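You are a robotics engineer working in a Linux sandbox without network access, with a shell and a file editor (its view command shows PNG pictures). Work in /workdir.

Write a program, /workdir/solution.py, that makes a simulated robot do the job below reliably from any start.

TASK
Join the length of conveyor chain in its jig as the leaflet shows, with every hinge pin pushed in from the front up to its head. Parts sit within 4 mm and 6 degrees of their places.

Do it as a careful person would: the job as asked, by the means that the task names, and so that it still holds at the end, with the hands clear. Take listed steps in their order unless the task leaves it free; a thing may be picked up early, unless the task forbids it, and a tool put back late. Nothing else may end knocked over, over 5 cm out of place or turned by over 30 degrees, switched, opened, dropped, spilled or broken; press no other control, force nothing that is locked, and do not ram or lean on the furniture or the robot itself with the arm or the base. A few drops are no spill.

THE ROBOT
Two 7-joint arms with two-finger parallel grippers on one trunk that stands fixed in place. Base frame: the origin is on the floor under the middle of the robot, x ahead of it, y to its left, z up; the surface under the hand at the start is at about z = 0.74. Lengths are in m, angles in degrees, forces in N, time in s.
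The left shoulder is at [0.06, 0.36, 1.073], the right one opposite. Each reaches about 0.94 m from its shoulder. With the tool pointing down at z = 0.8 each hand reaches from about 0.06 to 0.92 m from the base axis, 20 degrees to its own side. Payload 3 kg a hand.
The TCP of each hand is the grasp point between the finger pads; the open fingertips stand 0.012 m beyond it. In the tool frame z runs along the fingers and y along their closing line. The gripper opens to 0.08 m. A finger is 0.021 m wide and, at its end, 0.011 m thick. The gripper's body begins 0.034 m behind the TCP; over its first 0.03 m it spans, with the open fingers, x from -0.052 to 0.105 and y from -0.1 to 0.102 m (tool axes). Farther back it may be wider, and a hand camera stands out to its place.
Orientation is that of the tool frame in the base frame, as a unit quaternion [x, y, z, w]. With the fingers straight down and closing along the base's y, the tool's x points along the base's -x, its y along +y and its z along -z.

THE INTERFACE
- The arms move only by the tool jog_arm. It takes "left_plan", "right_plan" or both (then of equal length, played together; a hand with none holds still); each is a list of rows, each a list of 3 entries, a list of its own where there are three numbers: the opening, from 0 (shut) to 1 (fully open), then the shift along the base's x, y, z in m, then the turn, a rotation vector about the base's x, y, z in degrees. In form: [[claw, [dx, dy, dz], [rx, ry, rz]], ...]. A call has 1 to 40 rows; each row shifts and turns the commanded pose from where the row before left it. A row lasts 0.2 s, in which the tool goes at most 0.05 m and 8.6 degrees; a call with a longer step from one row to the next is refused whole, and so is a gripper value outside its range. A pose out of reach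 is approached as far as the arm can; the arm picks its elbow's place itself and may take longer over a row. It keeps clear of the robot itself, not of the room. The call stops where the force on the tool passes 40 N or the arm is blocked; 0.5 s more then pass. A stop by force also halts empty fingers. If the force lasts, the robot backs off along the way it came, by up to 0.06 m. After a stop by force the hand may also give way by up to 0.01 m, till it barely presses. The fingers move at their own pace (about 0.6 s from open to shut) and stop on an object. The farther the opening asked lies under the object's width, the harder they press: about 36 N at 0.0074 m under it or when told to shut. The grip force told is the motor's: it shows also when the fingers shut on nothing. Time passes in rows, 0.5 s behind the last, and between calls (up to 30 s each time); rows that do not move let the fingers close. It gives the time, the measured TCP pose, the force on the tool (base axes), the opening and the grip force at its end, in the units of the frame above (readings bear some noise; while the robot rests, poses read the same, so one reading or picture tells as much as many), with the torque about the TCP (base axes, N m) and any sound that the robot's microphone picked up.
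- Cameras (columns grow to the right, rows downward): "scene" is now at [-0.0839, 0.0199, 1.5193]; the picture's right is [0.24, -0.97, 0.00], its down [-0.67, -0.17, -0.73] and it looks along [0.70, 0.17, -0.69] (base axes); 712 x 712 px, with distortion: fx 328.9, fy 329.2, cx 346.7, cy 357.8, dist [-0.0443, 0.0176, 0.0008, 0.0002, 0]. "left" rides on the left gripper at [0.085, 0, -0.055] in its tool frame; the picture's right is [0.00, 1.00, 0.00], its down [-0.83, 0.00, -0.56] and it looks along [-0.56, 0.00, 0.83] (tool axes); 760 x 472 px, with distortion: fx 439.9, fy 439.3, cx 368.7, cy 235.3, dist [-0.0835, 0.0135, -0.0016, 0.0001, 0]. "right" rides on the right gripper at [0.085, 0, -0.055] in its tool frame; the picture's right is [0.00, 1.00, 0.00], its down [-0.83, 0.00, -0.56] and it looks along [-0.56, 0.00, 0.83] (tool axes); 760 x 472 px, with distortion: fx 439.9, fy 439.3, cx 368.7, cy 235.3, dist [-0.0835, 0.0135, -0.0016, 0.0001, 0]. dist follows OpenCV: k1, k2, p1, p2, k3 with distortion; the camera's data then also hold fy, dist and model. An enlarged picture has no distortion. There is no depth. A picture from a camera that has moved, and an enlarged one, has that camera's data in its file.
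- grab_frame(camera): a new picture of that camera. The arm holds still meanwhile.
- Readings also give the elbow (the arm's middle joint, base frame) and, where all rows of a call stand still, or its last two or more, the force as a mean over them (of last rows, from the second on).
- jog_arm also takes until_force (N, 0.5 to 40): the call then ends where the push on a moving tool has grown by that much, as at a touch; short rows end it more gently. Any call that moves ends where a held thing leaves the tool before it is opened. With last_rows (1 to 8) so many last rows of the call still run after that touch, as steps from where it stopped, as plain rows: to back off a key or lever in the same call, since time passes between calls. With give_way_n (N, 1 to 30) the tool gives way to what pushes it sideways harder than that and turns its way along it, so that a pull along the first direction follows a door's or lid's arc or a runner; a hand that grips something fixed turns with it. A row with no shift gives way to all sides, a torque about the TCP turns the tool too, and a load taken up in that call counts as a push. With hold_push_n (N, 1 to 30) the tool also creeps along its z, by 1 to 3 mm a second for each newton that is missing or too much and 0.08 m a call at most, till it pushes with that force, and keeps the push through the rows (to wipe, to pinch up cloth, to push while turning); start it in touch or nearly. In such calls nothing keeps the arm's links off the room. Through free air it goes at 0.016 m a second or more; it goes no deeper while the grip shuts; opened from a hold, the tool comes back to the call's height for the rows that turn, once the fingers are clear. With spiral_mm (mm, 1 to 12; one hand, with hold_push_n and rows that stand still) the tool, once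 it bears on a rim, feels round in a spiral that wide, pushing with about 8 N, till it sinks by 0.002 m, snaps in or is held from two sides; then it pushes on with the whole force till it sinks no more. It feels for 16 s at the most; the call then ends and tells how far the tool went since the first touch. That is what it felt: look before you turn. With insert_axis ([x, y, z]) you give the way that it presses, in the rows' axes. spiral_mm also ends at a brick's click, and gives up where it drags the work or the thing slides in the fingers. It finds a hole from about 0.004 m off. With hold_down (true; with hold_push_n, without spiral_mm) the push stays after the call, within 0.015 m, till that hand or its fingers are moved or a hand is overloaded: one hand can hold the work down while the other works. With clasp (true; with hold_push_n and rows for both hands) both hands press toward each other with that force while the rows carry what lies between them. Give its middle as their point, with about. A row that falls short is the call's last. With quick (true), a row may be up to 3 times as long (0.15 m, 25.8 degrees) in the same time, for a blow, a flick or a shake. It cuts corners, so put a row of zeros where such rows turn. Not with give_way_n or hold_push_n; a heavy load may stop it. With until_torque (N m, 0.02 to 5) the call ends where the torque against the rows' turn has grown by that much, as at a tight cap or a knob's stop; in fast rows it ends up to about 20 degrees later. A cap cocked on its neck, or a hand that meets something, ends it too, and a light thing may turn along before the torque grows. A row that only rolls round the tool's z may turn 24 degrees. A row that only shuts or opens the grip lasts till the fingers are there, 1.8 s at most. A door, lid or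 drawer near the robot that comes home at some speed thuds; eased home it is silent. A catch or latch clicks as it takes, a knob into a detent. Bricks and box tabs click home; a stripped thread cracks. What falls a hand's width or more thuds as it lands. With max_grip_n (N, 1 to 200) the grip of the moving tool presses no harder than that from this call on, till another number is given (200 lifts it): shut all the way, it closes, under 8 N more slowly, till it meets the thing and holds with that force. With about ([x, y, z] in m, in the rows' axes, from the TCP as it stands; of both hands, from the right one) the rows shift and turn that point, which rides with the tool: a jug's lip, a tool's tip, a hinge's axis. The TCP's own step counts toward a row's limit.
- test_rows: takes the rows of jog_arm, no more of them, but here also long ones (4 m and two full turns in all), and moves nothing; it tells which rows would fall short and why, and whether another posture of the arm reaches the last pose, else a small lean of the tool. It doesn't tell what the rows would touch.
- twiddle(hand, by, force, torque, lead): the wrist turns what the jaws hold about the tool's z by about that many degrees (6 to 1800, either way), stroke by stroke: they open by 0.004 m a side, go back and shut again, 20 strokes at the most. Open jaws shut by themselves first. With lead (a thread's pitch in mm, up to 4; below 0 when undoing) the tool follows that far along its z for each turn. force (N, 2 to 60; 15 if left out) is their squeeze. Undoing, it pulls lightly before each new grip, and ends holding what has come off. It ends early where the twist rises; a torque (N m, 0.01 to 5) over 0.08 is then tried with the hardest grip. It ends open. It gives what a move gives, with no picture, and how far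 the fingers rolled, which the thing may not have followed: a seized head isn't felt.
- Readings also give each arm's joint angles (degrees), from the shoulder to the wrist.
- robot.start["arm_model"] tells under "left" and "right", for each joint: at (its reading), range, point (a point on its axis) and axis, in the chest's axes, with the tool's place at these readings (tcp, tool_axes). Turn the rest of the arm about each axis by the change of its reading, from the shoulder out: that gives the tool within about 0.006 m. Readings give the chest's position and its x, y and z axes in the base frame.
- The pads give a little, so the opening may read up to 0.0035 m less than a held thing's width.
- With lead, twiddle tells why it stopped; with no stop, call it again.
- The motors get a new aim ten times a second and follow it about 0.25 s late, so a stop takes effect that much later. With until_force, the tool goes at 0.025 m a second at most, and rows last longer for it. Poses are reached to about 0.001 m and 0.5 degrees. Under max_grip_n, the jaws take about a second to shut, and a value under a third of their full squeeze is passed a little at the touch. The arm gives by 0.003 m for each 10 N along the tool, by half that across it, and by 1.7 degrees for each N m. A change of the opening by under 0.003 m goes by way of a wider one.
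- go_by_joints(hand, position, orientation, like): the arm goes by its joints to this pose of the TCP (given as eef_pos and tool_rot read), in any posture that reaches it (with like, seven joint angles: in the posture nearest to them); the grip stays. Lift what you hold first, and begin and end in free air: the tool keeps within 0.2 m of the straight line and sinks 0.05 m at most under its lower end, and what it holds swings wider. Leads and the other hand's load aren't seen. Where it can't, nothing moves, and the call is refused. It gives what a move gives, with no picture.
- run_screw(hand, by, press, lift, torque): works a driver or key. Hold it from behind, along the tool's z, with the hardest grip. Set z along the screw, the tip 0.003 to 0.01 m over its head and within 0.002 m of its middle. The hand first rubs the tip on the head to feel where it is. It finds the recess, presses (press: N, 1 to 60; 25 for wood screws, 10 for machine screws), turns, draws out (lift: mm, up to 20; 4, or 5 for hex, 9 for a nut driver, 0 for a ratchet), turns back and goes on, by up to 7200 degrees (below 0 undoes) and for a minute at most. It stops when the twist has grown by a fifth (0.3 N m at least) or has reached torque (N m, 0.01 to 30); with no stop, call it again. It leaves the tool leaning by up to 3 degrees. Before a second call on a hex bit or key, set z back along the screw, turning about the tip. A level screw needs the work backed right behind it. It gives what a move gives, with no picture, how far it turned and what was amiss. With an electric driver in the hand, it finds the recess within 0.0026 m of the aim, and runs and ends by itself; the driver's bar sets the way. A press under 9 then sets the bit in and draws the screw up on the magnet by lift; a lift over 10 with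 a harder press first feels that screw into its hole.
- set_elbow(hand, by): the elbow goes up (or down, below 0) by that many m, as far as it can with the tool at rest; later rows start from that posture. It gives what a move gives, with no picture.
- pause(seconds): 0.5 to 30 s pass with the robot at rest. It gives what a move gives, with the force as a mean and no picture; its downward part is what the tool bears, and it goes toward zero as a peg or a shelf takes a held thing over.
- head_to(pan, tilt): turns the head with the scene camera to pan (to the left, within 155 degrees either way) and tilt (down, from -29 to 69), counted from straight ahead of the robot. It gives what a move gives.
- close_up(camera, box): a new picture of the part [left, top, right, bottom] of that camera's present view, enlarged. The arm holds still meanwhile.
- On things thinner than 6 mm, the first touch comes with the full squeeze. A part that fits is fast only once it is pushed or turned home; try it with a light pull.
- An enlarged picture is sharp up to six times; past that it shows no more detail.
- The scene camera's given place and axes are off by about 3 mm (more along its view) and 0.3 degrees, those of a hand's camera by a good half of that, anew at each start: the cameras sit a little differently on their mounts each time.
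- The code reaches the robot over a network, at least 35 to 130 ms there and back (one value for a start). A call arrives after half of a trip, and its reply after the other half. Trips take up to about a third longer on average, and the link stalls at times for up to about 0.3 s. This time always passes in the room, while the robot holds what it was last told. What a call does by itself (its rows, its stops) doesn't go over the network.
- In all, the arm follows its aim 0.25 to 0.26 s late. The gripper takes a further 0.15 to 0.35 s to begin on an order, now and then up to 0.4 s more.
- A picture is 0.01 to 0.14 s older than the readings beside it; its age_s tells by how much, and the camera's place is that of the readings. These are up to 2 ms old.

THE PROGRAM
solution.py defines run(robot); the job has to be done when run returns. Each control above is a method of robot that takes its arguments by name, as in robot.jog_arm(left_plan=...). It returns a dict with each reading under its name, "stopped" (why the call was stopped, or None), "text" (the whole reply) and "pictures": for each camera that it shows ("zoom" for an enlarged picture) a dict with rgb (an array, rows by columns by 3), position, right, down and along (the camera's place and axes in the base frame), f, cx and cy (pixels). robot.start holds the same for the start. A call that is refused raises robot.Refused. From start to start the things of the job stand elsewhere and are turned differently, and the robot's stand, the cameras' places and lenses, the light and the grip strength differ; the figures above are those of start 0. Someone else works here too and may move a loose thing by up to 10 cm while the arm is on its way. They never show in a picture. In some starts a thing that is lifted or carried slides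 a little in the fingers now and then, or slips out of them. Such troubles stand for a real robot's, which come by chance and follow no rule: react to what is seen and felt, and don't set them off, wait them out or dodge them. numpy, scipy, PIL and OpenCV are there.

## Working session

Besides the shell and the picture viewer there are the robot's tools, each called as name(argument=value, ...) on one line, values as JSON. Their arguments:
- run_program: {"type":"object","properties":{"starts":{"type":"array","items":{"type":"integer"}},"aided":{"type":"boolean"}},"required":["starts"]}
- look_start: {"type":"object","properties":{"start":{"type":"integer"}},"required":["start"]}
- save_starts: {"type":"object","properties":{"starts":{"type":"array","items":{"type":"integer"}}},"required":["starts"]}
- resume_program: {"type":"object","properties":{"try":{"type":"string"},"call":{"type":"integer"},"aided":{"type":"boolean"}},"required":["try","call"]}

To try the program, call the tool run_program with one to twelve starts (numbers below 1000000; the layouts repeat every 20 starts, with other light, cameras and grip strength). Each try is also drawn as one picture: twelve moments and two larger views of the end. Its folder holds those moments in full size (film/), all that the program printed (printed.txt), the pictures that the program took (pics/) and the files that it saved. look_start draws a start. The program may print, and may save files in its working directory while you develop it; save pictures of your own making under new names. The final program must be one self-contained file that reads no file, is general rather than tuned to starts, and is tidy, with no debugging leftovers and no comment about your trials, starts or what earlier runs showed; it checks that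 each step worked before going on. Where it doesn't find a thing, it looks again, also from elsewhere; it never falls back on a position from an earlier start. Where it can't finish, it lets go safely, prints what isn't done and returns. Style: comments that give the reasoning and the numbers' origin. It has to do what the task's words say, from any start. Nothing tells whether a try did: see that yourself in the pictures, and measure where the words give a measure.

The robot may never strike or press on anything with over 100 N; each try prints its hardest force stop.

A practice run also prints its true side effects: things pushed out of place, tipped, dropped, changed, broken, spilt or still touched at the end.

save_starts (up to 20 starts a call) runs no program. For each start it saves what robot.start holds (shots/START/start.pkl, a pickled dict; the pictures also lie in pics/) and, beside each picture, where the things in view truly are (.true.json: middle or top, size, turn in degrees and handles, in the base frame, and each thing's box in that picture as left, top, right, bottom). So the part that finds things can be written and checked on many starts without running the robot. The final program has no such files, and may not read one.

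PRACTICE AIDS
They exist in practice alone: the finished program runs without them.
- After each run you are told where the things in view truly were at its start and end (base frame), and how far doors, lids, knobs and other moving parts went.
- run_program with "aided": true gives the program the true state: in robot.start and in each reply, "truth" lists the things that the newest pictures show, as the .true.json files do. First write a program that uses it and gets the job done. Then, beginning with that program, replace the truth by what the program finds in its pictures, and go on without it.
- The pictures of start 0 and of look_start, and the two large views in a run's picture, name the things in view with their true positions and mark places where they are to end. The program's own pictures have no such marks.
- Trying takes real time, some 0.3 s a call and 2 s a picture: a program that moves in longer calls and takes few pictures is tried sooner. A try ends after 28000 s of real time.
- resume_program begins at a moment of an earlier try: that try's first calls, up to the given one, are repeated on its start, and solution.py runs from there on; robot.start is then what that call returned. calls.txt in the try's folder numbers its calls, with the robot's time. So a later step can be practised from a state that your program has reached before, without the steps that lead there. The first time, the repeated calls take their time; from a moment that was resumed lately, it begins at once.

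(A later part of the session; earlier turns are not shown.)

```bash
cd /workdir && sed -n 1,520p src/p4_job.py
```

```text
# ------------------------------------------------------------------------------------------------
# The job
# ------------------------------------------------------------------------------------------------

# The leaflet: the links from left to right, and its steps 2 to 9. Pin i joins links i - 1 and i.
CHAIN = [PLAIN, FLIGHT, PLAIN, PLAIN, PLAIN, FLIGHT, PLAIN, PLAIN]
STEPS = [('link', 0), ('link', 1), ('pin', 1), ('link', 2), ('link', 3), ('pin', 2), ('pin', 3),
         ('link', 4), ('link', 5), ('pin', 4), ('pin', 5), ('link', 6), ('link', 7), ('pin', 6), ('pin', 7)]

TABLE = 740.0       # from the task; the jig gives the exact height
CRUISE = 85.0       # of fingers and load over the table: 10 mm more than the flights in the jig
PIN_LANE = [box((20, 320), (-150, -56), (0, 50))]     # where the fingers bring the pins in
LINK_LANE = [box((-20, 50), (-40, 40), (0, 40))]      # where they bring a link in, seen from its place
RACK_PINS = -7.0    # the pins' axes in their rack, from the height of the jig's bed
PIN_DROOP = 2.8     # a pin on the table rests on its head and its tip
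PINCH = 8.0         # things are held this far beyond the TCP, so that the hand's body clears the flights


class Grip:
    """A way to hold a part: the tool's pose seen from the part, the opening before, the width held."""

    def __init__(self, point, spin, lean, opening, width, cost, slack=0):
        self.tool = shift(*point) @ turn(z=spin) @ DOWN @ turn(y=lean) @ shift(z=-PINCH)
        self.opening, self.cost = opening, cost
        self.widths = width - slack - 3.6, width + slack + 1        # the pads give by up to 3.5 mm

    def holds(self, width):
        return self.widths[0] < width < self.widths[1]


@functools.lru_cache(maxsize=None)
def grips(part):
    """The grips of cost 0 leave room for the jig's rail. The others are for a link that is far off or
    hemmed in, which is first put down somewhere handier. Leaning the hand adds 3.5 mm of reach a degree."""
    if part is PIN:     # the head is pinched at the pads' front edge, the shaft points to the camera's side
        return [Grip((0, -10.5, lean / 10), -90, lean, 17, HEAD_WIDTH, lean / 10) for lean in (0, 12, 22)]
    found = []
    for spin, lean in itertools.product((0, 180), (0, 10, -10, 20, -20, 30, -30, 42)):
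        cost = 10 + abs(lean) / 10
        found.append(Grip((0, 0, 11), spin, lean, 68, LINK_WIDTH, cost if lean else 0))
        found.append(Grip((-11, 0, 11), spin, lean, 64, LINK_WIDTH, cost + 2))        # by the fork
        if part is FLIGHT:
            found.append(Grip((0, 0, 32), spin + 90, lean, 24, 6, cost + 2))            # by the flight
        elif abs(lean) < 25:        # one finger on the tongue's tip, one in the fork, which is 28 mm wide
            found.append(Grip((7.7, 0, 7.5 + abs(lean) / 8), spin + 90, lean, 50, 39.4, cost + 2 + abs(lean) / 5))
        # As a last resort: a link is 73 mm across its corners, so the open hand goes over it at any heading.
        found += [Grip((-4, 0, 11.5), spin + skew, lean, 80, LINK_WIDTH, cost + 12, 20) for skew in range(20, 180, 20)]
    return found


def corners(x, y, z=(0,)):
    return list(itertools.product(x, y, z))


def near(bodies, T, distance):
    return [(P, solids) for P, solids in bodies if apart(P, T) < distance + norm(solids[0].points, axis=1).max()]


class Load:
    """What a hand carries: the thing as it lay, and its pose seen from the tool."""

    def __init__(self, arm, thing, grip, T):
        self.arm, self.thing, self.grip, self.pose = arm, thing, grip, T

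    def tool(self, T):
        """Where the tool is when the thing is at T."""
        return T @ inv(self.pose)


class Job:
    def __init__(self, robot):
        self.rig = Rig(robot)
        self.arms = [Arm(self.rig, 'left'), Arm(self.rig, 'right')]
        self.table, self.jig, self.leaflet, self.rack = TABLE, None, None, None
        self.loose = []         # things that lie about
        self.seen = []          # every place where something has lain: the table surely reaches there
        self.chain = []         # poses of the links in the jig, seen from the jig
        self.threaded = set()   # joints with a pin in them
        self.pinned = set()     # joints whose pin is home
        self.attempts = []      # (arm, grip, place) of each pick that was begun and hasn't worked
        self.carried = None

    # ---- looking ----

    def survey(self):
        """Takes stock with the scene camera, the arms out of its way."""
        if self.jig is None:
            self.locate_jig()
        for arm in self.arms:
            self.park(arm)
        self.loose = []
        for x in ((-420, 220), (120, 720)):     # in two halves, for about 1 mm a pixel
            self.note(self.rig.look(apply(self.jig, corners(x, (-330, 330), (-BED_HEIGHT,)))), self.jig)
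        pins = [apply(inv(self.jig), t.middle) for t in self.loose if t.part is PIN]
        if self.rack is None and len(pins) > 2:
            (left, _, _), (right, _, _), y = np.min(pins, 0), np.max(pins, 0), np.median(pins, 0)[1]
            self.rack = [box((left - 20, max(right, left + 180) + 20), (y - 16, y + 36), (-BED_HEIGHT, -3))]

    def locate_jig(self):
        """Finds the jig with the scene camera and measures it with a hand's. The difference, up to 10 mm, is
        the scene camera's error, which is then taken out of all its pictures."""
        for arm in self.arms:
            self.park(arm)
        pan, tilt = self.rig.robot.start['head pan, tilt']
        for turned_by in (0, 25, -25):
            self.rig.call('head_to', pan=pan + turned_by, tilt=tilt)
            seen = find_jig(self.rig.look(), self.table)
            if seen is not None:
                seen = find_jig(self.rig.look(apply(seen, corners((-80, 420), (-120, 80)))), self.table)
            if seen is not None:
                break
        else:
            raise Trouble('the jig is not in sight')
        seen = upright(seen)
        self.leaflet = find_leaflet(self.rig.look(apply(seen, corners((-220, 560), (100, 480), (-BED_HEIGHT, 260)))), seen)
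        arm = max(self.arms, key=lambda arm: arm.spare_reach(seen @ DOWN))
        self.calibrate(arm, seen)
        self.rig.scene_error = arm.jig @ inv(seen)
        self.jig, self.leaflet = arm.jig, self.rig.scene_error @ self.leaflet
        self.table = self.jig[2, 3] - BED_HEIGHT

    def calibrate(self, arm, guess):
        """The camera's place on the hand and the arm's readings are each 1 to 2 mm off what is told. So the
        camera is set by the fingertips that it sees, and the jig is measured in this arm's own readings."""
        arm.opening = 80.0
        end = min((shift(x, -25) for x in (25, JIG_LENGTH - 25)), key=lambda T: apart(guess @ T, shift(*arm.shoulder)))
        for x, y in ((0, -20), (-50, -20), (50, -20), (0, 30), (0, -60)):       # black tips need a light ground
            self.look_down(guess @ end @ shift(x, y, 190), [arm])
            view = arm.look()
            view.blockers = []
            tips, match = fit(view, RUBBER_TIPS, arm.pose, (5, 5, 5, 0.2, 0.05, 0.2), (5, 3, 1.5, 0.7))
            if match > 0.75:
                arm.camera = inv(tips) @ view.pose
                break
        else:
            raise Trouble(f'the {arm.name} camera does not show the fingertips')
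        view = arm.look(apply(guess @ end, corners((-70, 70), (-50, 55))))

        def measured(guess):
            T, match = fit(view, JIG, guess, (10, 10, 0.01, 0.01, 0.01, 0.3), (14, 8, 4, 2, 1), self.chain_bodies(guess))
            if match < 0.35:
                raise Trouble(f'the {arm.name} camera does not show the jig')
            return T

        jig = measured(guess)
        arm.jig = measured(shift(z=self.feel_bed(arm, jig)) @ jig)

    def feel_bed(self, arm, jig):
        """How much higher the bed is than thought. The rail is too narrow to show that in one picture."""
        bodies = [*self.chain_bodies(jig), (self.leaflet, LEAFLET), *(t.body for t in self.loose)]
        spots = [jig @ shift(x, -30, FINGERTIP) @ turn(z=spin) @ DOWN for x in range(50, 320, 25) for spin in (-90, 0, 180)]
        for T in sorted(spots, key=lambda T: norm(offset(arm.aim, T))):
            if arm.spare_reach(T) > 10 and self.room(T, 0, bodies) > 12:
                arm.opening = 0.0
                self.travel(arm, shift(z=14) @ T)
                if not arm.feel((0, 0, -28), 3, 1.2):
                    raise Trouble('the bed is not where it seems to be')
                return arm.pose[2, 3] - T[2, 3]
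        return 0.0

    def see_jig(self, arm, view, others=()):
        """The arm's readings err by a millimetre from place to place, so the rail is measured again nearby."""
        jig, match = fit(view, JIG, arm.jig, (2, 3, 0.01, 0.01, 0.01, 0.3), (4, 2.5, 1.2, 0.7),
                         [*self.chain_bodies(arm.jig), *others])
        if match > 0.4:
            arm.jig = jig

    def look_down(self, camera, arms):
        """Brings the camera of one of these arms to that place, looking straight down. Gives the arm."""
        tools = [camera @ turn(z=spin) @ DOWN @ turn(y=34) @ shift(*-CAMERA[:3, 3]) for spin in (-90, 90, 0, 180)]
        ways = [(arm.parked, i, arm, T) for arm in arms for i, T in enumerate(tools)
                if arm.spare_reach(T) > 10 and gap([(T, HAND)], [(self.leaflet, LEAFLET)]) > 10]
        if not ways:
            raise Trouble('no hand reaches over the place to look at')
        _, _, arm, T = min(ways, key=lambda way: way[:2])
        self.travel(arm, T)
        return arm

    def ground(self, point):
        """What is under that point: 'bed', 'rack' or 'table'."""
        x, y, _ = apply(inv(self.jig), point)
        if -20 < x < 357 and -60 < y < 14:
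            return 'bed'
        return 'rack' if self.rack and self.rack[0].distance(np.array([x, y, -15])) < 0 else 'table'

    def in_chain(self, thing):
        """Whether it is one of the links that are laid."""
        return any(thing.part is part and apart(self.jig @ T, thing.pose) < 22 for T, part in zip(self.chain, CHAIN))

    def note(self, view, jig):
        """Enters the links and pins that the view shows, in place of what was known there. Gives them."""
        def on(*grounds):
            return lambda T: apart(T, jig @ shift(JIG_LENGTH / 2)) < 650 and self.ground(T[:3, 3]) in grounds

        links, pins, bed = [], [], jig[2, 3]
        for z, ground in ((bed - BED_HEIGHT, 'table'), (bed, 'bed')):
            links += find_plain(view, z, on(ground)) + find_flights(view, z, on(ground))
            pins += find_pins(view, z + HEAD_WIDTH / 2, PIN_DROOP, on(ground)) if self.rack else []
        pins += find_pins(view, bed + RACK_PINS, 0, on('rack') if self.rack else on('table'))
        found = distinct([t for t in links if t.match > 0.42 and not self.in_chain(t)], 30)
        found += distinct([t for t in pins if t.match > 0.5], 8)
        found = [t for t in found if view.inside(view.project(apply(t.pose, t.part.points))).all()]
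        self.loose = found + [old for old in self.loose if not any(
            new.part is old.part and norm((new.middle - old.middle)[:2]) < (15 if old.part is PIN else 40) for new in found)]
        self.seen += [t.middle[:2] for t in found]
        return found

    def search(self, part):
        """Looks over the table with the hands' cameras, for a thing that the scene camera doesn't show."""
        for x, y in itertools.product((170, -100, 420, -330), (-100, 60)):
            with contextlib.suppress(Trouble):
                arm = self.look_down(self.jig @ shift(x, y, 300), self.arms)
                if any(t.part is part for t in self.note(arm.look(), self.jig)):
                    return

    # ---- getting about ----

    def chain_bodies(self, jig):
        return [(jig @ T, part.solids) for T, part in zip(self.chain, CHAIN)]

    def obstacles(self, arm, but=None):
        jig = self.jig if arm.jig is None else arm.jig
        bodies = [(jig, JIG_BODY), (self.leaflet, LEAFLET)] + self.chain_bodies(jig)
        return bodies + [t.body for t in self.loose if t is not but] + ([(jig, self.rack)] if self.rack else [])

    def room(self, T, opening, bodies):
        """How far the hand at that pose stays from the bodies and from the table."""
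        solids = HAND + fingers(opening)
        lowest = min(apply(T, s.points)[:, 2].min() for s in solids)
        return min(lowest - self.table, gap([(T, solids)], near(bodies, T, 170)))

    def travel(self, arm, goal):
        """Up, across and down to the goal. The other arm makes way first."""
        for other in self.arms:
            if other is not arm:
                self.park(other)
        if arm.parked:
            arm.swing(self.gate(arm, goal))
        start, end = self.aloft(arm, arm.aim), self.aloft(arm, goal)
        if apart(start, end) > 25 or norm(offset(start, end)[3:]) > 15:
            arm.move(start, self.before_leaflet(start), self.before_leaflet(end), end, goal)
        else:
            arm.move(*([start, end] if apart(arm.aim, goal) > 3 else []), goal)

    def aloft(self, arm, T):
        """The pose raised so that the hand and its load pass over everything on the table."""
        points = [solid.points for solid in HAND + fingers(80)]
        if self.carried and self.carried.arm is arm:
            points.append(apply(self.carried.pose, self.carried.thing.part.points))
        return shift(z=max(0, self.table + CRUISE - apply(T, np.concatenate(points))[:, 2].min())) @ T

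    def before_leaflet(self, T):
        """The pose drawn back so that the hand, which sweeps 150 mm round the TCP, can turn before the leaning sheet."""
        if self.leaflet is None:
            return T
        _, y, z = apply(inv(self.leaflet), T[:3, 3])
        limit = min(z + 30, 265) * np.tan(np.radians(LEAFLET_LEAN)) - 175
        return shift(*self.leaflet[:3, 1] * min(0, limit - y)) @ T

    def gate(self, arm, T):
        """Toward that pose at shoulder height, over the leaflet's top: where the arm swings in and out."""
        way = (T[:3, 3] - arm.shoulder) * [1, 1, 0]
        return pose(arm.shoulder + unit(way) * np.clip(norm(way), 420, 540), T[:3, :3])

    def park(self, arm):
        """Out to the side and up, clear of the table, the scene camera and the other arm."""
        if not arm.parked:
            if arm.aim[2, 3] < self.table + 280:
                start = self.aloft(arm, arm.aim)
                arm.move(start, self.before_leaflet(start), self.gate(arm, start), step=45)
            angle = self.rig.robot.start['head pan, tilt'][0] + 55 * arm.side
            arm.swing(shift(*arm.shoulder) @ turn(z=angle) @ shift(420) @ DOWN)
            arm.parked = True

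    # ---- picking up and putting down ----

    def risk(self, arm, thing, grip, T=None, more=()):
        """0 if the arm can well take or leave the thing at T (where it lies, if left out) with that grip;
        it grows as the hand comes closer than 3 mm to something, and is infinite where there is no way."""
        T = thing.pose if T is None else T
        if arm.spare_reach(T @ grip.tool) < 6:
            return np.inf
        others = [body for body in self.obstacles(arm, thing) if thing.part is not PIN or body[1] is not self.rack]
        room = self.room(T @ grip.tool, grip.opening, [*others, *more])
        failures = sum(a is arm and g is grip and apart(place, T) < 12 for a, g, place in self.attempts)
        return np.inf if room < -6 else 2 * max(0, 3 - room) ** 2 + 10 * failures

    def inspect(self, arm, thing, grip):
        """Looks at the thing from over its grip. Gives it as it lies now; it may have been moved."""
        arm.opening = grip.opening
        self.travel(arm, self.aloft(arm, shift(z=55) @ thing.pose @ grip.tool))
        self.loose = [t for t in self.loose if t is not thing]
        found = [t for t in self.note(arm.look(), arm.jig) if t.part is thing.part and norm(t.middle - thing.middle) < 25]
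        if not found:
            self.attempts.append((arm, grip, thing.pose))
            raise Trouble('a part is no longer where it was')
        return min(found, key=lambda t: norm(t.middle - thing.middle))

    def take(self, things, plan):
        """Picks up one of the things, as plan(things) says once the hand's camera has seen it from there."""
        thing, arm, grip, spot = plan(things)
        for _ in range(4):
            if arm.jig is None:
                self.calibrate(arm, self.jig)
            looker, thing = arm, self.inspect(arm, thing, grip)
            thing, arm, grip, spot = plan([thing])
            tool = thing.pose @ grip.tool
            if arm is looker and apart(arm.aim, tool) < 25 and norm(offset(arm.aim, tool)[3:]) < 15:
                break
        else:
            raise Trouble('the part cannot be made out')
        self.attempts.append((arm, grip, thing.pose))
        arm.opening = grip.opening
        self.travel(arm, shift(z=arm.aim[2, 3] - tool[2, 3]) @ tool)
        touched = arm.creep(shift(z=12) @ tool, 4, 5) or arm.settle(tool, 1.0, 3)
        if touched and arm.pose[2, 3] > tool[2, 3] + 2:
            raise Trouble('the hand met something on the way down')
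        if not grip.holds(arm.grip(0)):
            arm.grip(grip.opening)
            raise Trouble('the fingers did not close on the part as they should')
        self.attempts.pop()
        self.loose.remove(thing)
        held = inv(arm.pose) @ thing.pose
        held[1, 3] = inv(grip.tool)[1, 3]       # closing has centred it
        self.carried = Load(arm, thing, grip, held)
        return spot

    def see_held(self, view):
        """Measures how the carried thing sits in the fingers. It can slide and tip between the pads only."""
        load = self.carried
        arm, part = load.arm, load.thing.part
        if not load.grip.holds(arm.width):
            raise Trouble('the part has slipped out of the fingers')
        across = np.abs(load.pose[1, :3])       # the closing line, in the thing's axes
        spread = np.r_[3 - 2 * across, 0.7 + 5 * across]
        if part is PIN:
            spread[4] = 0.01
        T, match = fit(view, part, arm.pose @ load.pose, spread)
        if match < 0.75:
            pivot = arm.pose @ shift(z=PINCH)
            slips = itertools.product((-6, 0, 6), (-5, 0, 5), (-24, -12, 0, 12, 24))
            guesses = [pivot @ shift(x, 0, z) @ turn(y=tip) @ inv(pivot) @ arm.pose @ load.pose for x, z, tip in slips]
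            T, match = fit(view, part, best_fit(view, part, [T] + guesses, spread, (4, 2, 1))[0], spread)
        if match < 0.5:
            raise Trouble('the carried part is not to be made out')
        load.pose = inv(arm.pose) @ T
        return T

    def put_down(self, T):
        """Sets the carried thing down at T, by touch."""
        load = self.carried
        self.travel(load.arm, shift(z=25) @ load.tool(T))
        if not load.arm.creep(shift(z=6) @ load.tool(T), 2, 3):
            load.arm.feel((0, 0, -12), 2, 0.7)
        self.let_go()
        self.loose.append(Thing(load.thing.part, T))

    def let_go(self):
        self.carried.arm.grip(self.carried.grip.opening)
        self.carried = None

    def handy(self, thing, slot, T=None, more=()):
        """Whether an arm can take the link (at T) straight to that slot."""
        return any(self.can_lay(arm, grip, slot) and arm.spare_reach((thing.pose if T is None else T) @ grip.tool) > 15
                   and self.risk(arm, thing, grip, T, more) == 0
                   for arm in self.arms for grip in grips(thing.part) if not grip.cost)

    def free_spot(self, arm, thing, grip, slot):
        """A near place on the table for the link that is in nobody's way and from where it can go into its slot."""
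        points = np.array(self.seen + [p[:2] for p in apply(self.jig, corners((-40, 380), (-90, 40)))])
        table = ConvexHull(points).equations
        spots = [self.jig @ shift(x, y, -BED_HEIGHT) for x in range(-300, 600, 25) for y in range(-250, 200, 25)]
        spots = [T for T in spots if (table @ [*T[:2, 3], 1]).max() < 5 and apart(T, thing.pose) > 30]
        others = self.obstacles(arm, thing) + [(self.jig, PIN_LANE)] * (thing.part is FLIGHT)
        for spot in sorted(spots, key=lambda T: apart(T, thing.pose) + apart(T, self.jig @ LINK_PLACES[slot]) / 2):
            if gap([(spot, thing.part.solids)], near(others, spot, 80)) > 25:
                turns = [spot @ turn(z=angle) for angle in range(0, 360, 30)]
                for T in sorted(turns, key=lambda T: norm(offset(T, thing.pose)[3:])):
                    if self.risk(arm, thing, grip, T) < 1 and self.handy(thing, slot, T):
                        return T
        return None

    def fetch(self, part):
        if not any(t.part is part for t in self.loose):
            self.survey()
        if not any(t.part is part for t in self.loose):
            self.search(part)
        things = [t for t in self.loose if t.part is part]
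        if not things:
            raise Trouble('the part is nowhere to be seen')
        return things

    def clear_way(self, lane):
        """Puts loose links aside that lie in the lane, a list of (pose, solids)."""
        for _ in range(3):
            blocking = [t for t in self.loose if t.part is not PIN and gap([t.body], lane) < 5]
            if blocking:
                self.take_link(blocking, min(len(self.chain), len(CHAIN) - 1), aside=True)

    # ---- links ----

    def can_lay(self, arm, grip, slot):
        return all(arm.spare_reach(self.jig @ LINK_PLACES[slot] @ shift(x) @ grip.tool) > 12 for x in (0, 20))

    def plan_link(self, things, slot, aside=False):
        """The best of these links to take, with arm, grip and the spot to put it first (None: straight into the jig)."""
        flights = [(self.jig @ T, part.solids) for T, part in zip(LINK_PLACES, CHAIN) if part is FLIGHT]
        options = []
        for thing in things:
            # First go the links that the flights will hem in once they stand in the jig, or that lie in the pins' way.
            usable = [(arm, grip) for arm in self.arms for grip in grips(thing.part) if arm.spare_reach(thing.pose @ grip.tool) > 6]
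            hemmed = not self.handy(thing, slot, more=flights) and self.handy(thing, slot)
            urgency = 4 * hemmed + 4 * (thing.part is FLIGHT and gap([thing.body], [(self.jig, PIN_LANE)]) < 0)
            if not any(self.risk(arm, thing, grip, more=flights) < 2 for arm, grip in usable):
                urgency = 20
            for arm, grip in usable:
                direct = not aside and not grip.cost and self.can_lay(arm, grip, slot)
                cost = (0 if direct else max(grip.cost, 9)) + 1.5 * arm.parked - urgency
                options.append((cost - min(arm.spare_reach(thing.pose @ grip.tool), 50) / 25, thing, arm, grip, direct))
        best, least = None, np.inf
        for cost, thing, arm, grip, direct in sorted(options, key=lambda option: option[0]):
            if cost < least and (cost := cost + self.risk(arm, thing, grip)) < least:
                spot = None if direct else self.free_spot(arm, thing, grip, slot)
                if direct or spot is not None:
                    best, least = (thing, arm, grip, spot), cost
        if best is None:
            raise Trouble('no link can be taken')
        return best

    def take_link(self, things, slot, aside=False):
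        """Takes one of the links for that slot. False if it had to be (or was to be) put aside instead."""
        spot = self.take(things, lambda things: self.plan_link(things, slot, aside))
        if spot is not None:
            self.put_down(spot)
        return spot is None

    def add_link(self, slot):
        self.clear_way([(self.jig @ LINK_PLACES[slot], LINK_LANE)])
        things = self.fetch(CHAIN[slot])
        for _ in range(4):
            if self.take_link(things, slot):
                break
            things = self.loose[-1:]
        else:
            raise Trouble('the link could not be brought within reach')
        arm = self.carried.arm
        if not any(self.lay_link(slot) for _ in range(3)):
            raise Trouble('the link does not go into its place')
        self.let_go()
        arm.move(shift(z=60) @ arm.aim)
        view = arm.look(apply(arm.jig @ LINK_PLACES[slot], corners((-70, 70), (-45, 50), (0, 20))))
        T = self.see_link(arm, view, slot)
        if T is None:
            raise Trouble('the link does not lie in its place')
        self.chain.append(T)

    def lay_link(self, slot):
        """The fork has only 0.5 mm of play on the tongue, less than the arm can aim. So the link is set
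        against the rail, as its neighbour is, and slid home along it."""
        load, place = self.carried, LINK_PLACES[slot]
        arm, thing = load.arm, load.thing
        if slot:        # never farther from its neighbour than the pin can draw it
            place = shift(min(0, self.chain[-1][0, 3] + PITCH + 0.3 - place[0, 3])) @ place
        # The last link comes in with its tongue raised over the right stop, turned about the fork's hole.
        raised = FORK_HOLE @ turn(y=-8 if slot == len(CHAIN) - 1 else 0) @ inv(FORK_HOLE)
        self.travel(arm, load.tool(arm.jig @ place @ shift(19, -2.5, 22) @ raised))
        view = arm.look()
        self.see_jig(arm, view, [(self.see_held(view), thing.part.solids)])
        held, goal = load.pose, arm.jig @ place
        along, back = goal[:3, 0], goal[:3, 1]
        # The fingers must stay above the rail, and the hand above the flights.
        if self.room(goal @ inv(held), round(arm.width), [(arm.jig, JIG.solids), *self.chain_bodies(arm.jig)[:-1]]) < -0.5:
            raise Trouble('the link sits badly in the fingers')

        def where():
            return offset(goal, arm.pose @ held @ inv(raised))

        def slide():
            arm.feel(-along * where()[0] + back * 0.3, 7, 1.5)
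            return where()[0] < 2

        if arm.settle(goal @ shift(19, -2.5, 1.8) @ raised @ inv(held), 1.2, 3) or not arm.feel(back * 5, 2, 0.5):
            return False
        arm.feel(back * 0.4, 7, 0.5)
        if not slide():
            # The neighbour is off the rail. Press on it from farther in front and wipe back till the fork drops on.
            arm.creep(shift(*along * 1.5 - back * 2) @ arm.aim, 7, 1)
            arm.feel(-along * 4, 3, 0.5)
            arm.feel(-along * 1.2 + back * 2.3, 15, 0.25)
            if not slide():
                arm.move(shift(*along * (19 - where()[0]) - back * 2) @ arm.aim, step=5)
                return False
        if slot == len(CHAIN) - 1:
            level = arm.aim @ held @ inv(raised) @ inv(held)
            raised = np.eye(4)
            arm.creep(shift(*-back * 0.3) @ level, 8, 0.5)
        for _ in range(3):
            if abs(where()[0]) > 0.5:
                arm.feel(-along * where()[0] * 0.8, 5, 0.5)
        arm.feel((0, 0, -4.5), 2, 0.5)
        return True

    def see_link(self, arm, view, slot, others=()):
        """Where the link of that slot lies, seen from the jig; None if it isn't in its place."""
        chain, place = self.chain_bodies(arm.jig), LINK_PLACES[slot]
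        T, match = best_fit(view, CHAIN[slot], [arm.jig @ place @ shift(x) for x in (0, -2.5, 2.5)],
                            (3, 2, 1, 0.7, 0.7, 2), others=[*chain[:slot], *chain[slot + 1:], *others])
        error = offset(arm.jig @ place, T)
        if match < 0.42 or np.any(np.abs(error) > (3.5, 2.5, 2, 3, 3, 3)):
            return None
        return place @ shift(*error[:3])

    # ---- pins ----

    def hole(self, jig, joint):
        """The pose of a pin that is home in that joint. Both links lie on the bed, so both tell its height."""
        return jig @ shift(z=(self.chain[joint - 1][2, 3] - self.chain[joint][2, 3]) / 2) @ self.chain[joint] @ FORK_HOLE
```

```bash
cd /workdir && sed -n 521,1100p src/p4_job.py
```

```text
    def pin_way(self, joint, grip):
        return [self.hole(self.jig, joint) @ shift(y=y) @ grip.tool for y in (-62, -40, -20, 0)]

    def plan_pin(self, things, joint):
        """The pin, arm and grip to take. Stray pins go first; the rack is emptied from the left."""
        options = []
        for arm, grip in itertools.product(self.arms, grips(PIN)):
            reach = min(arm.spare_reach(T) for T in self.pin_way(joint, grip))
            for thing in things if reach > 8 else ():
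                cost = grip.cost + 1.5 * arm.parked + apply(inv(self.jig), thing.middle)[0] / 200
                cost -= min(reach, arm.spare_reach(thing.pose @ grip.tool), 40) / 10 + 30 * (self.ground(thing.middle) != 'rack')
                options.append((cost + self.risk(arm, thing, grip), thing, arm, grip))
        if min((option[0] for option in options), default=np.inf) == np.inf:
            raise Trouble('no pin can be taken')
        return *min(options, key=lambda option: option[0])[1:], None

    def add_pin(self, joint, retry):
        """A second pin must never be driven at the first, so after a mishap the hole is looked at first."""
        if not retry or self.see_head(joint) is None:
            self.clear_way([(T, HAND + fingers(17)) for T in self.pin_way(joint, grips(PIN)[0])])
            self.take(self.fetch(PIN), lambda things: self.plan_pin(things, joint))
            load = self.carried
            depth = self.thread_pin(joint)
            self.threaded.add(joint)
            self.let_go()
            self.press_pin(load.arm, load.grip, joint, depth, 7)
        self.seat_pin(joint)

    def thread_pin(self, joint):
        """Pushes the carried pin in as far as it goes in the fingers. Gives how far its head then stands off."""
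        arm = self.carried.arm
        self.travel(arm, self.carried.tool(self.hole(arm.jig, joint) @ shift(0, 3, 52)))
        view = arm.look(apply(self.hole(arm.jig, joint), corners((-62, 62), (-15, 70), (0, 55))))
        pin = [(self.see_held(view), PIN.solids)]
        self.see_jig(arm, view, pin)
        for slot in (joint - 1, joint):
            if (T := self.see_link(arm, view, slot, pin)) is None:
                raise Trouble(f'link {slot + 1} is not in its place')
            self.chain[slot] = T
        held, hole = self.carried.pose, self.hole(arm.jig, joint)

        def tool(depth, across=0.0, up=0.0):
            return hole @ shift(across, depth, up) @ inv(held)

        def depth():
            return offset(hole, arm.pose @ held)[1]

        bodies = [(arm.jig, JIG_BODY), *self.chain_bodies(arm.jig)]
        deepest = next((d for d in (2, -8, -16, -24) if gap([(tool(d), HAND)], bodies) > 0), None)
        if deepest is None:
            raise Trouble('the pin sits badly in the fingers')
        start = -PIN_LENGTH - 3
        arm.move(tool(start - 3, 0, 52), tool(start - 3, 0, 25))
        try:
            # The pointed tip finds the hole from 2 mm off. Taps of 2.5 N don't tip the pin in the fingers,
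            # and its height is what one picture shows least well.
            for spot in ((0, 0), (0, -2.2), (0, 2.2), (-2.2, 0), (2.2, 0), (0, -4.4), (0, 4.4)):
                if arm.settle(tool(start, *spot), 0.6, 5, hole[:3, [0, 2]].T):
                    raise Trouble('the hand met something in front of the jig')
                arm.creep(tool(start + 10, *spot), 2.5, 1.0)
                if depth() > -PIN_LENGTH + 2.7:
                    arm.creep(tool(deepest, *spot), 6, 1.55)
                # Held up at the tongue: the pin drags the loose fork to and fro till the holes meet.
                for drag in (-1.8, 1.8):
                    if -PIN_LENGTH + 10 < depth() < -28:
                        arm.creep(tool(depth() - 2, spot[0] + drag, spot[1]), 8, 1.0)
                        arm.creep(tool(deepest, spot[0] + drag / 2, spot[1]), 6, 1.55)
                if depth() > -28:
                    return depth()
                arm.move(tool(start, *spot), step=5)
            raise Trouble('the pin does not go into its hole')
        except Trouble:     # lifting a pin that is partly in would lift the chain
            arm.move(shift(*hole[:3, 1] * (start - 3 - depth())) @ arm.aim, step=5)
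            raise

    def press_pin(self, arm, grip, joint, depth, force):
        """Pushes on the head with the shut fingertips."""
        hole = self.hole(arm.jig, joint)
        behind = hole @ shift(y=min(depth, 0) - HEAD_LENGTH - 4) @ grip.tool
        if norm(offset(arm.aim, behind)[:3]) < 25:
            arm.move(behind, step=8)
        else:
            self.travel(arm, shift(z=15) @ behind)
            if arm.creep(behind, 4, 3):
                raise Trouble('the hand met something in front of the jig')
        arm.grip(0)
        arm.feel(hole[:3, 1] * (10 - min(depth, 0)), force, 1.0)
        arm.move(shift(*hole[:3, 1] * -6) @ arm.aim, step=8)

    def seat_pin(self, joint):
        """Looks at the head, and presses harder as long as it stands off the link."""
        self.pinned.discard(joint)
        for force in (10, 18, 28, None):
            depth = self.see_head(joint)
            if depth is None:
                raise Trouble('the pin is not in its hole')
            if depth > -0.8:
                self.pinned.add(joint)
                return
            ways = [(arm, grip) for grip in grips(PIN) for arm in sorted(self.arms, key=lambda arm: arm.parked)
                    if arm.jig is not None and min(arm.spare_reach(T) for T in self.pin_way(joint, grip)) > 8]
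            if force and ways:
                self.press_pin(*ways[0], joint, depth, force)
        raise Trouble('the pin does not go home')

    def look_at_chain(self, place):
        """A picture from straight over the links' front faces, where a gap under a pin's head shows."""
        arm = self.look_down(self.jig @ shift(place[0, 3], -LINK_WIDTH, 175), [a for a in self.arms if a.jig is not None])
        view = arm.look(apply(arm.jig @ place, corners((-75, 55), (-100, 48), (0, 10))))
        self.see_jig(arm, view)
        return arm, view

    def see_head(self, joint):
        """How far the head of the pin in that joint stands off the link (below 0); None if there is no pin."""
        arm, view = self.look_at_chain(LINK_PLACES[joint] @ shift(-PITCH / 2))
        T = self.see_link(arm, view, joint)
        if T is not None:
            self.chain[joint] = T
        hole, ys = self.hole(arm.jig, joint), np.arange(-1.5, -66, -0.5)
        red = view.sample(coloured(view, 'red', 0.25).astype(np.float32), view.project(apply(hole, corners((0,), ys)))) > 0.5
        if red[:10].mean() < 0.5:
            self.threaded.discard(joint)
            return None
        self.threaded.add(joint)
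        guess = hole @ shift(y=ys[red][-1] + HEAD_LENGTH)
        T, match = fit(view, PIN, guess, (1, 3, 0.3, 0.3, 0.01, 0.5), others=self.chain_bodies(arm.jig))
        return offset(hole, T if match > 0.4 else guess)[1]

    # ---- the whole ----

    def put_away(self):
        """Leaves what a hand still holds in a safe place."""
        load = self.carried
        if load and load.arm.width > load.grip.widths[0]:
            spot = None if load.thing.part is PIN else self.free_spot(load.arm, load.thing, load.grip, len(self.chain))
            self.put_down(load.thing.pose if spot is None else spot)
        self.carried = None

    def recover(self):
        """After a mishap: empties the hand, checks the links that no pin holds yet and takes stock again."""
        self.put_away()
        for slot in range(max(self.threaded, default=-1) + 1, len(self.chain)):
            T = self.see_link(*self.look_at_chain(LINK_PLACES[slot]), slot)
            if T is None:
                del self.chain[slot:]
                break
            self.chain[slot] = T
        self.survey()

    def undone(self):
        return [(kind, n) for kind, n in STEPS if (n >= len(self.chain) if kind == 'link' else n not in self.pinned)]

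    def do(self):
        failures, shaken = collections.Counter(), True
        while max(failures.values(), default=0) < 8:
            step = (self.undone() or [('check', 0)])[0]
            try:
                if shaken:
                    self.recover()
                    step, shaken = (self.undone() or [step])[0], False
                for arm in self.arms:
                    if arm.twisted:
                        self.park(arm)
                if step[0] == 'link':
                    self.add_link(step[1])
                elif step[0] == 'pin':
                    self.add_pin(step[1], failures[step] > 0)
                else:
                    for joint in sorted(self.pinned, reverse=True):
                        self.seat_pin(joint)
                    break
            except Trouble as trouble:
                print(f'{name(step)}: {trouble}')
                failures[step] += 1
                shaken = True

    def leave(self):
        with contextlib.suppress(Trouble):
            self.put_away()
        if self.carried:
            self.let_go()
        for arm in self.arms:
            with contextlib.suppress(Trouble):
                self.park(arm)
        left = self.undone()
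        print('Not done: ' + ', '.join(map(name, left)) if left else 'The chain is joined and every pin is home.')


def name(step):
    kind, number = step
    return {'link': f'link {number + 1}', 'pin': f'pin {number}', 'check': 'last look'}[kind]


def run(robot):
    job = Job(robot)
    try:
        job.do()
    finally:
        job.leave()
```

```bash
cd /workdir && cat dev/dbg.py dev/hooks.py dev/lg.sh dev/build.sh dev/ov.py dev/core.py; dev/lg.sh 15 270 330 220
```

```text
# ---- development only ----
import pickle, sys, time
np.set_printoptions(precision=2, suppress=True, linewidth=200)
_n = [0]
_log = []
def say(*a):
    with open('log.txt', 'a') as f: print(f'[{_n[0]}]', *a, file=f)
_call = Rig.call
def _logged(self, name, **a):
    try: r = _call(self, name, **a)
    except Trouble as e: say('REFUSED', e); raise
    _n[0] += 1
    if name == 'jog_arm':
        side = 'left' if 'left_plan' in a else 'right'; rows = a[side + '_plan']
        d = np.sum([row[1] for row in rows], 0) * 1000
        say(f"   t{r['clock']:.0f} {side[0]} rows {len(rows)} d{d.round(1)} uf {a.get('until_force')} -> {np.array(r[side + '_eef_pos']) * 1000} F{np.array(r[side + '_force']).round(1)} w{r[side + '_width'] * 1000:.1f} j{np.round(r[side + '_joint angles']).astype(int).tolist()}", ('STOP ' + r['stopped'][:90]) if r['stopped'] else '', r.get('sound') or '')
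    if name == 'go_by_joints':
        side = a['hand']; say(f"   t{r['clock']:.0f} {side[0]} SWING -> {np.array(r[side + '_eef_pos']) * 1000} j{np.round(r[side + '_joint angles']).astype(int).tolist()} like {np.round(a['like']).astype(int).tolist()}", r['stopped'] or '')
    return r
Rig.call = _logged
_vinit = View.__init__
def _vi(self, picture, *a, **k):
    _vinit(self, picture, *a, **k); self.no = _n[0]; self.picture = picture; self.drawn = None
View.__init__ = _vi
def overlay(view, things, name=None, others=()):
    if view.drawn is None: view.drawn = np.clip(view.rgb[:, :, ::-1] * 1.15, 0, 255).astype(np.uint8).copy()
    im = view.drawn
    for part, T in things:
        e = Edges(view, part, T, 0.7, others)
        if not len(e.points): continue
        m = np.abs(e.misses(T))
        for p, d in zip(view.project(apply(T, e.points)), m):
            cv2.circle(im, tuple((p * 16).astype(int).tolist()), 16, (0, 255, 0) if d < 0.3 else (255, 0, 255), -1, cv2.LINE_AA, 4)
    if name is not None: cv2.imwrite(f'ov_{view.no:03d}{name}.jpg', im)
    return im
def _wrapfit(name):
    inner = globals()[name]
    def outer(view, part, guess, *a, **k):
        T, m = inner(view, part, guess, *a, **k)
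        caller = sys._getframe(1).f_code.co_name
        if hasattr(Job, caller):
            g = guess[0] if isinstance(guess, list) else guess
            say(f' {caller} {name} {part.colour} match {m:.2f} off {offset(g, T)}')
            if part.colour != 'black': overlay(view, [(part, T)], '', k.get('others', a[2] if len(a) > 2 else ()))
        return T, m
    globals()[name] = outer
_wrapfit('fit'); _wrapfit('best_fit')
def _hook(name, after=None):
    inner = getattr(Job, name)
    def outer(self, *a, **k):
        if after is None: say(name.upper(), *[x for x in a if isinstance(x, (int, str))])
        try: r = inner(self, *a, **k)
        except Trouble as e:
            if not hasattr(e, 'told'): e.told = 1; say('TROUBLE in', name, e); print(f'[{_n[0]}]', end=' ')
            raise
        if after: after(self, r, *a)
        return r
    setattr(Job, name, outer)
for _name in ('survey', 'add_link', 'add_pin', 'lay_link', 'thread_pin', 'press_pin', 'seat_pin', 'put_down', 'recover', 'search'): _hook(_name)
def _noted(J, found, view, jig):
    overlay(view, [(t.part, t.pose) for t in found], '')
    say(' noted', [(t.part.colour[0], *t.middle.round().astype(int).tolist(), round(heading(t.pose[:, 0])), round(float(t.match), 2)) for t in found])
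_hook('note', _noted)
_hook('calibrate', lambda J, r, arm, g: say(' calibrated', arm.name, 'cam', offset(CAMERA, arm.camera), 'jig', arm.jig[:3, 3], offset(g, arm.jig)))
_plan = lambda J, r, *a: say(' plan', r[0].middle.round(), r[1].name, f'cost {r[2].cost} open {r[2].opening} risk {J.risk(r[1], r[0], r[2]):.1f} reach {r[1].spare_reach(r[0].pose @ r[2].tool):.0f}', None if r[3] is None else r[3][:2, 3].round())
_hook('plan_link', _plan); _hook('plan_pin', _plan)
_hook('see_held', lambda J, r, *a: say(' held', offset(inv(J.carried.grip.tool), J.carried.pose)))
_hook('see_head', lambda J, r, *a: say(' head', r if r is None else round(r, 2)))
_do = Job.do
def _done(J):
    try: _do(J)
    finally: print('links', len(J.chain), 'pins', len(J.pinned), 't', round(J.rig.readings['clock']))
Job.do = _done
#!/bin/sh
# lg.sh RUN[:START] from to [width]
r=${1%%:*}; s=${1#*:}; [ "$s" = "$1" ] && s='*'
awk -F'[][]' -v a=$2 -v b=$3 '$2>=a && $2<=b' /workdir/runs/$(printf %03d $r)_start$s/log.txt | sed 's/ j\[[^]]*\]//; s/STOP stopped in row \([0-9]*\).*as much as.*/TOUCH \1/; s/ uf None//; s/   */ /g' | cut -c1-${4:-150}
#!/bin/sh
cd /workdir && cat src/p1_geometry.py src/p2_vision.py src/p2b_find.py src/p3_robot.py src/p4_job.py "$@" > solution.py && python3 -m py_compile solution.py
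import sys,glob,cv2,os
sys.path.insert(0,'/workdir/dev')
from sheet import sheet
# ov.py RUN[:START] cols scale callnumbers...   (overlay if there is one, else the raw picture; 12r = raw)
r=sys.argv[1].split(':'); run=glob.glob(f'/workdir/runs/{int(r[0]):03d}_start'+(r[1] if len(r)>1 else '*'))[0]
calls=[int(l.split()[0]) for l in open(run+'/calls.txt') if 'close_up' in l]
zoom=sorted(glob.glob(run+'/pics/*_zoom.png'),key=lambda f:int(os.path.basename(f).split('_')[0]))
raws=dict(zip(calls[::-1],zoom[::-1]))
ims=[]
if os.path.exists('/workdir/dev/a.png'): os.remove('/workdir/dev/a.png')
for n in sys.argv[4:]:
    raw=n.endswith('r'); n=n.rstrip('r')
    fs=([] if raw else sorted(glob.glob(f'{run}/ov_{int(n):03d}[!0-9]*')))[-1:] or [raws[int(n)]]
    im=cv2.imread(fs[0]); cv2.putText(im,n,(5,25),0,0.9,(0,255,255),2); ims.append(im)
sheet(ims,int(sys.argv[2]),'/workdir/dev/a.png',float(sys.argv[3]))
import sys,glob
exec(''.join(open(f).read() for f in sorted(glob.glob('/workdir/src/p[1-9]*.py')))+open('/workdir/dev/dbg.py').read())
sys.path.insert(0,'/workdir/dev')
from sheet import sheet
def snap(start,n):
    d=pickle.load(open(glob.glob(f'/workdir/runs/00[56]_start{start}/snap{n:03d}.pkl')[0],'rb')); return d
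def truth(start):
    out=[]
    import json
    seen=[]
    for n in range(1,7):
        for t in snap(start,n)['truth'] or []:
            k=(t['name'],tuple(t['centre']))
            if k not in seen: seen.append(k); out.append(t)
    return out
import json,os
def rundir(run):
    r=str(run).split(':'); return glob.glob(f'/workdir/runs/{int(r[0]):03d}_start'+(r[1] if len(r)>1 else '*'))[0]
def pic(run,call):
    d=rundir(run)
    calls=[int(l.split()[0]) for l in open(d+'/calls.txt') if 'close_up' in l]
    zoom=sorted(glob.glob(d+'/pics/*_zoom.png'),key=lambda f:int(os.path.basename(f).split('_')[0]))
    f=dict(zip(calls[::-1],zoom[::-1]))[call]
    p=json.load(open(f[:-3]+'json')); p['rgb']=cv2.imread(f)[:,:,::-1]; return p
def show(ims,cols=2,scale=1.0): sheet(ims,cols,'/workdir/dev/a.png',scale)
if os.path.exists('/workdir/dev/a.png'): os.remove('/workdir/dev/a.png')
def hand(run,call,cam=(0,0,0,0,0,0),width=80):
    p=pic(run,call); tool=camera_pose(p)@inv(CAMERA)
    return View(p,tool@CAMERA@nudge(cam),[(tool,fingers(width,1.5))]),tool
[270] t519 l rows 3 d[0.9 0.5 0. ] -> [742.7 42.6 835.9] F[ 0.5 0. -0.4] w68.0 
[271] t522 l rows 14 d[ 0. 0. -66.] uf 4 -> [742.3 42.9 772.3] F[-0.1 0.6 -0.9] w68.0 
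[272] t524 l rows 5 d[ 0. 0. -12.] uf 6 -> [742. 43.7 759.2] F[0. 0.4 0.5] w68.0 
[273] t526 l rows 1 d[0. 0. 0.] -> [742. 43.7 759.2] F[-1. 0.8 -0.1] w54.8 
[273] PUT_DOWN
[274] t529 l rows 13 d[ -4.3 -49.7 25. ] -> [739.2 -6.7 786.3] F[0.2 0.1 0.8] w54.8 
[275] t531 l rows 7 d[ 0. 0. -19.] uf 2 -> [738.2 -6.7 765.3] F[ 0.8 -0.2 -0.4] w54.8 
[276] t534 l rows 18 d[ 0. 0. -12.] uf 2 -> [737.4 -6.5 760.4] F[ 0. -0.2 -1.1] w54.8 TOUCH 10
[277] t535 l rows 1 d[0. 0. 0.] -> [737.5 -6.5 760.6] F[-1.3 -0.6 -0.3] w67.8 
[277] plan [739. -6. 749.] left cost 0 open 68 risk 0.0 reach 26 None
[278] t541 l rows 29 d[ 0.4 -0.3 76.8] -> [738.2 -7.1 836.5] F[-0.9 -1.4 0.3] w67.8 
[279] noted [('w', 739, -8, 748, 150, 0.7)]
[279] plan [739. -8. 748.] left cost 0 open 68 risk 0.0 reach 24 None
[280] t543 l rows 3 d[ 0.4 -1.3 0. ] -> [738.1 -8.2 837.6] F[-0.8 -0.1 -0.1] w67.8 
[281] t546 l rows 14 d[ 0. 0. -66.2] uf 4 -> [738.4 -7.8 771.9] F[ 1.2 -0.9 0.8] w67.8 
[282] t548 l rows 5 d[ 0. 0. -12.] uf 6 -> [738.4 -8. 759.6] F[-1. -0.2 0.4] w67.8 
[283] t549 l rows 1 d[ 0.5 0.2 -0.3] uf 6 -> [739.4 -7.9 758.9] F[1.1 0.6 0.8] w67.8 
[284] t550 l rows 1 d[0. 0. 0.] -> [739.4 -7.9 759.2] F[ 0.1 -0.4 0.3] w54.9 
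[284] LAY_LINK 7
[285] t556 l rows 24 d[-106.4 -148. 55. ] -> [ 632.7 -155.9 814.1] F[-0.4 0.1 0. ] w54.9 
[286] see_held fit white match 0.83 off [0.14 0.11 0.26 0.07 0.12 0.02]
[286] held [0.37 0.11 0.08 0.14 0.02 0.11]
[286] see_jig fit yellow match 0.97 off [-1.19 0.2 -0. 0. 0. -0.04]
[287] t558 l rows 7 d[ -0.1 1.3 -20.5] uf 6 -> [ 631.7 -155.2 794.8] F[1.1 0. 0. ] w54.9 
[288] t559 l rows 1 d[ 0.6 0.5 -0.8] uf 6 -> [ 631.9 -154. 793.5] F[-0.5 -1.2 -0.9] w54.9 
[289] t561 l rows 10 d[ 5. -0. -0.] uf 2 -> [ 635.5 -154.9 793.6] F[-0.7 0.6 -0.5] w54.9 TOUCH 10
[290] t562 l rows 1 d[ 0.4 -0. -0. ] uf 7 -> [ 635.5 -154.9 793.6] F[-0.3 0.3 -0.2] w54.9 
[291] t565 l rows 13 d[ 0.4 19.4 -0. ] uf 7 -> [ 634.3 -145.8 794.6] F[ 0.2 -1.9 -0.7] w54.9 TOUCH 10
[292] t566 l rows 3 d[-2. -1.5 0. ] uf 7 -> [ 633.4 -147. 792.7] F[-0.3 0.4 -0.5] w54.9 
[293] t568 l rows 9 d[ 0. 4. -0.] uf 3 -> [ 634.1 -146.6 793.3] F[ 0.2 -0.9 0.2] w54.9 TOUCH 7
[294] t571 l rows 11 d[ 2.3 1.2 -0. ] uf 15 -> [ 635.2 -146.7 794.3] F[-0.8 -2.7 -0.1] w54.9 
[295] t572 l rows 8 d[ 0.3 11.3 -0. ] uf 7 -> [ 635.4 -146.6 793.9] F[ 0.4 -0.9 -0.4] w54.9 TOUCH 4
[296] t573 l rows 4 d[-2. -7.6 0. ] -> [ 633.7 -153.4 793.5] F[ 0.5 -0.1 0.2] w54.9 
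[296] LAY_LINK 7
[297] t574 l rows 3 d[-1.5 -1.4 20.2] -> [ 631.8 -155. 814.3] F[ 0.4 0.4 -0.3] w54.9 
[298] see_held fit white match 0.82 off [-0.01 0.01 0. 0.05 0. 0. ]
[298] held [0.36 0.12 0.08 0.19 0.02 0.11]
[298] see_jig fit yellow match 0.90 off [ 0.57 -0.04 0. -0. -0. 0.03]
[299] t577 l rows 7 d[ 0.1 -0.6 -20.2] uf 6 -> [ 632.8 -156. 793.4] F[ 0.5 0.6 -0.1] w54.9 
[300] t579 l rows 11 d[ 5. -0. -0.] uf 2 -> [ 635.3 -155.8 793.3] F[-0.6 -1.2 -0.5] w54.9 TOUCH 9
[301] t580 l rows 1 d[ 0.4 -0. -0. ] uf 7 -> [ 635.4 -155.9 793.3] F[-3.3 1.2 1. ] w54.9 
[302] t583 l rows 14 d[ 0.4 19.9 -0. ] uf 7 -> [ 635.2 -145.9 795. ] F[ 0. -0.6 0.4] w54.9 TOUCH 10
[303] t584 l rows 3 d[-2. -1.5 0. ] uf 7 -> [ 633.8 -146.9 794.1] F[ 0.7 0.1 -0.4] w54.9 
[304] t586 l rows 8 d[ 0. 4. -0.] uf 3 -> [ 633.1 -146.2 794. ] F[ 0.1 -0.9 0.9] w54.9 TOUCH 6
[305] t588 l rows 11 d[ 2.3 1.2 -0. ] uf 15 -> [ 635.5 -145.9 794.3] F[-0.8 -3.3 -0.3] w54.9 
[306] t590 l rows 7 d[ 0.3 9.9 -0. ] uf 7 -> [ 635.5 -145.7 794.7] F[-0.9 -2.7 0.2] w54.9 TOUCH 5
[307] t591 l rows 4 d[-2. -9.2 0. ] -> [ 633.7 -154.5 793.2] F[-0.7 0. -0.9] w54.9 
[307] LAY_LINK 7
[308] t592 l rows 3 d[-1.3 -0.8 20.2] -> [ 632.1 -155.3 813.8] F[-0.1 0.6 -0.7] w54.9 
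[309] see_held fit white match 0.81 off [-0.01 0.01 0. 0.01 -0.08 -0.01]
[309] held [ 0.35 0.13 0.09 0.21 -0.05 0.1 ]
[309] see_jig fit yellow match 0.90 off [ 0.36 0.06 0. -0. -0. -0.02]
[310] t595 l rows 7 d[ -0. -0.4 -20.2] uf 6 -> [ 632.2 -155.5 793.7] F[-0.6 0.3 -0.6] w54.9 
[311] t597 l rows 10 d[ 5. -0. -0.] uf 2 -> [ 635.5 -155.9 793.1] F[-1.3 0.5 -0.7] w54.9 TOUCH 9
[312] t598 l rows 1 d[ 0.4 -0. -0. ] uf 7 -> [ 635.5 -156. 793.1] F[ 0.5 0.4 -0.4] w54.9 
[313] t600 l rows 14 d[ 0.4 19.7 -0. ] uf 7 -> [ 635.6 -145.8 794.7] F[-1.1 -0.8 0.5] w54.9 TOUCH 11
[314] t602 l rows 3 d[-2. -1.5 0. ] uf 7 -> [ 634. -147. 793.3] F[-0.2 -0.5 0. ] w54.9 
[315] t604 l rows 8 d[ 0. 4. -0.] uf 3 -> [ 633.7 -146.1 794.1] F[0.8 0.1 0.6] w54.9 TOUCH 7
[316] t606 l rows 11 d[ 2.3 1.2 -0. ] uf 15 -> [ 635.4 -146.2 794. ] F[-1.6 -1.7 0.4] w54.9 
[317] t608 l rows 7 d[ 0.3 9.9 -0. ] uf 7 -> [ 635.4 -145.8 794.8] F[-2.2 -2.1 1.4] w54.9 TOUCH 4
[318] t609 l rows 4 d[-2. -9.5 0. ] -> [ 633.4 -155.3 793. ] F[0.5 0.3 0.6] w54.9 
[318] TROUBLE in add_link the link does not go into its place
[318] RECOVER
[318] PUT_DOWN
[319] t615 l rows 24 d[129.8 172.8 -9.4] -> [763.8 18.3 783.3] F[-0.3 -1. 0.2] w54.9 
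[320] t617 l rows 7 d[ 0. 0. -19.] uf 2 -> [763.4 17.2 764.4] F[-0.2 0.7 -0.8] w54.9 
[321] t619 l rows 18 d[ 0. 0. -12.] uf 2 -> [763.9 17.1 759.2] F[-0.2 0.1 0.2] w54.9 TOUCH 9
[322] t620 l rows 1 d[0. 0. 0.] -> [763.9 17.1 759.2] F[-0.6 0.5 0. ] w68.1 
[323] t624 l rows 15 d[-196.4 -117.3 92.9] -> [566.5 -98.8 851.4] F[0.7 0.1 0. ] w68.1 
[324] see_jig fit yellow match 0.94 off [ 0.28 0.33 0. -0. -0. 0.03]
[324] see_link best_fit white match 0.46 off [-3.83 -0.84 0.18 0.06 -0.04 -1. ]
[324] SURVEY
[325] t627 l rows 8 d[-107.2 96.9 220.8] -> [ 461.1 -4.3 1073.1] F[ 0.3 -0.3 -0.5] w68.1 
[326] t630 l SWING -> [ 272.5 721.9 1072.7] like [-60, 10, 0, 115, 0, 60, 0] 
[327] noted [('w', 761, 18, 749, 150, 0.67)]
[328] noted [('w', 631, -95, 778, -91, 0.74), ('w', 761, 18, 749, 150, 0.66), ('r', 749, -338, 763, -90, 0.88), ('r', 750, -310, 763, -90, 0.87)]
[328] ADD_LINK 6
[328] plan [631. -95. 778.] left cost 0 open 68 risk 5.9 reach 72 [ 539. -106.]
[329] t638 l SWING -> [ 482. 22.8 1072.4] like [39, 10, 0, 115, 0, 60, -53] 
[330] t640 l rows 11 d[ 148.7 -117.8 -228.7] -> [630.1 -95.8 844.3] F[-0.3 0.4 -0.1] w68.1 
```

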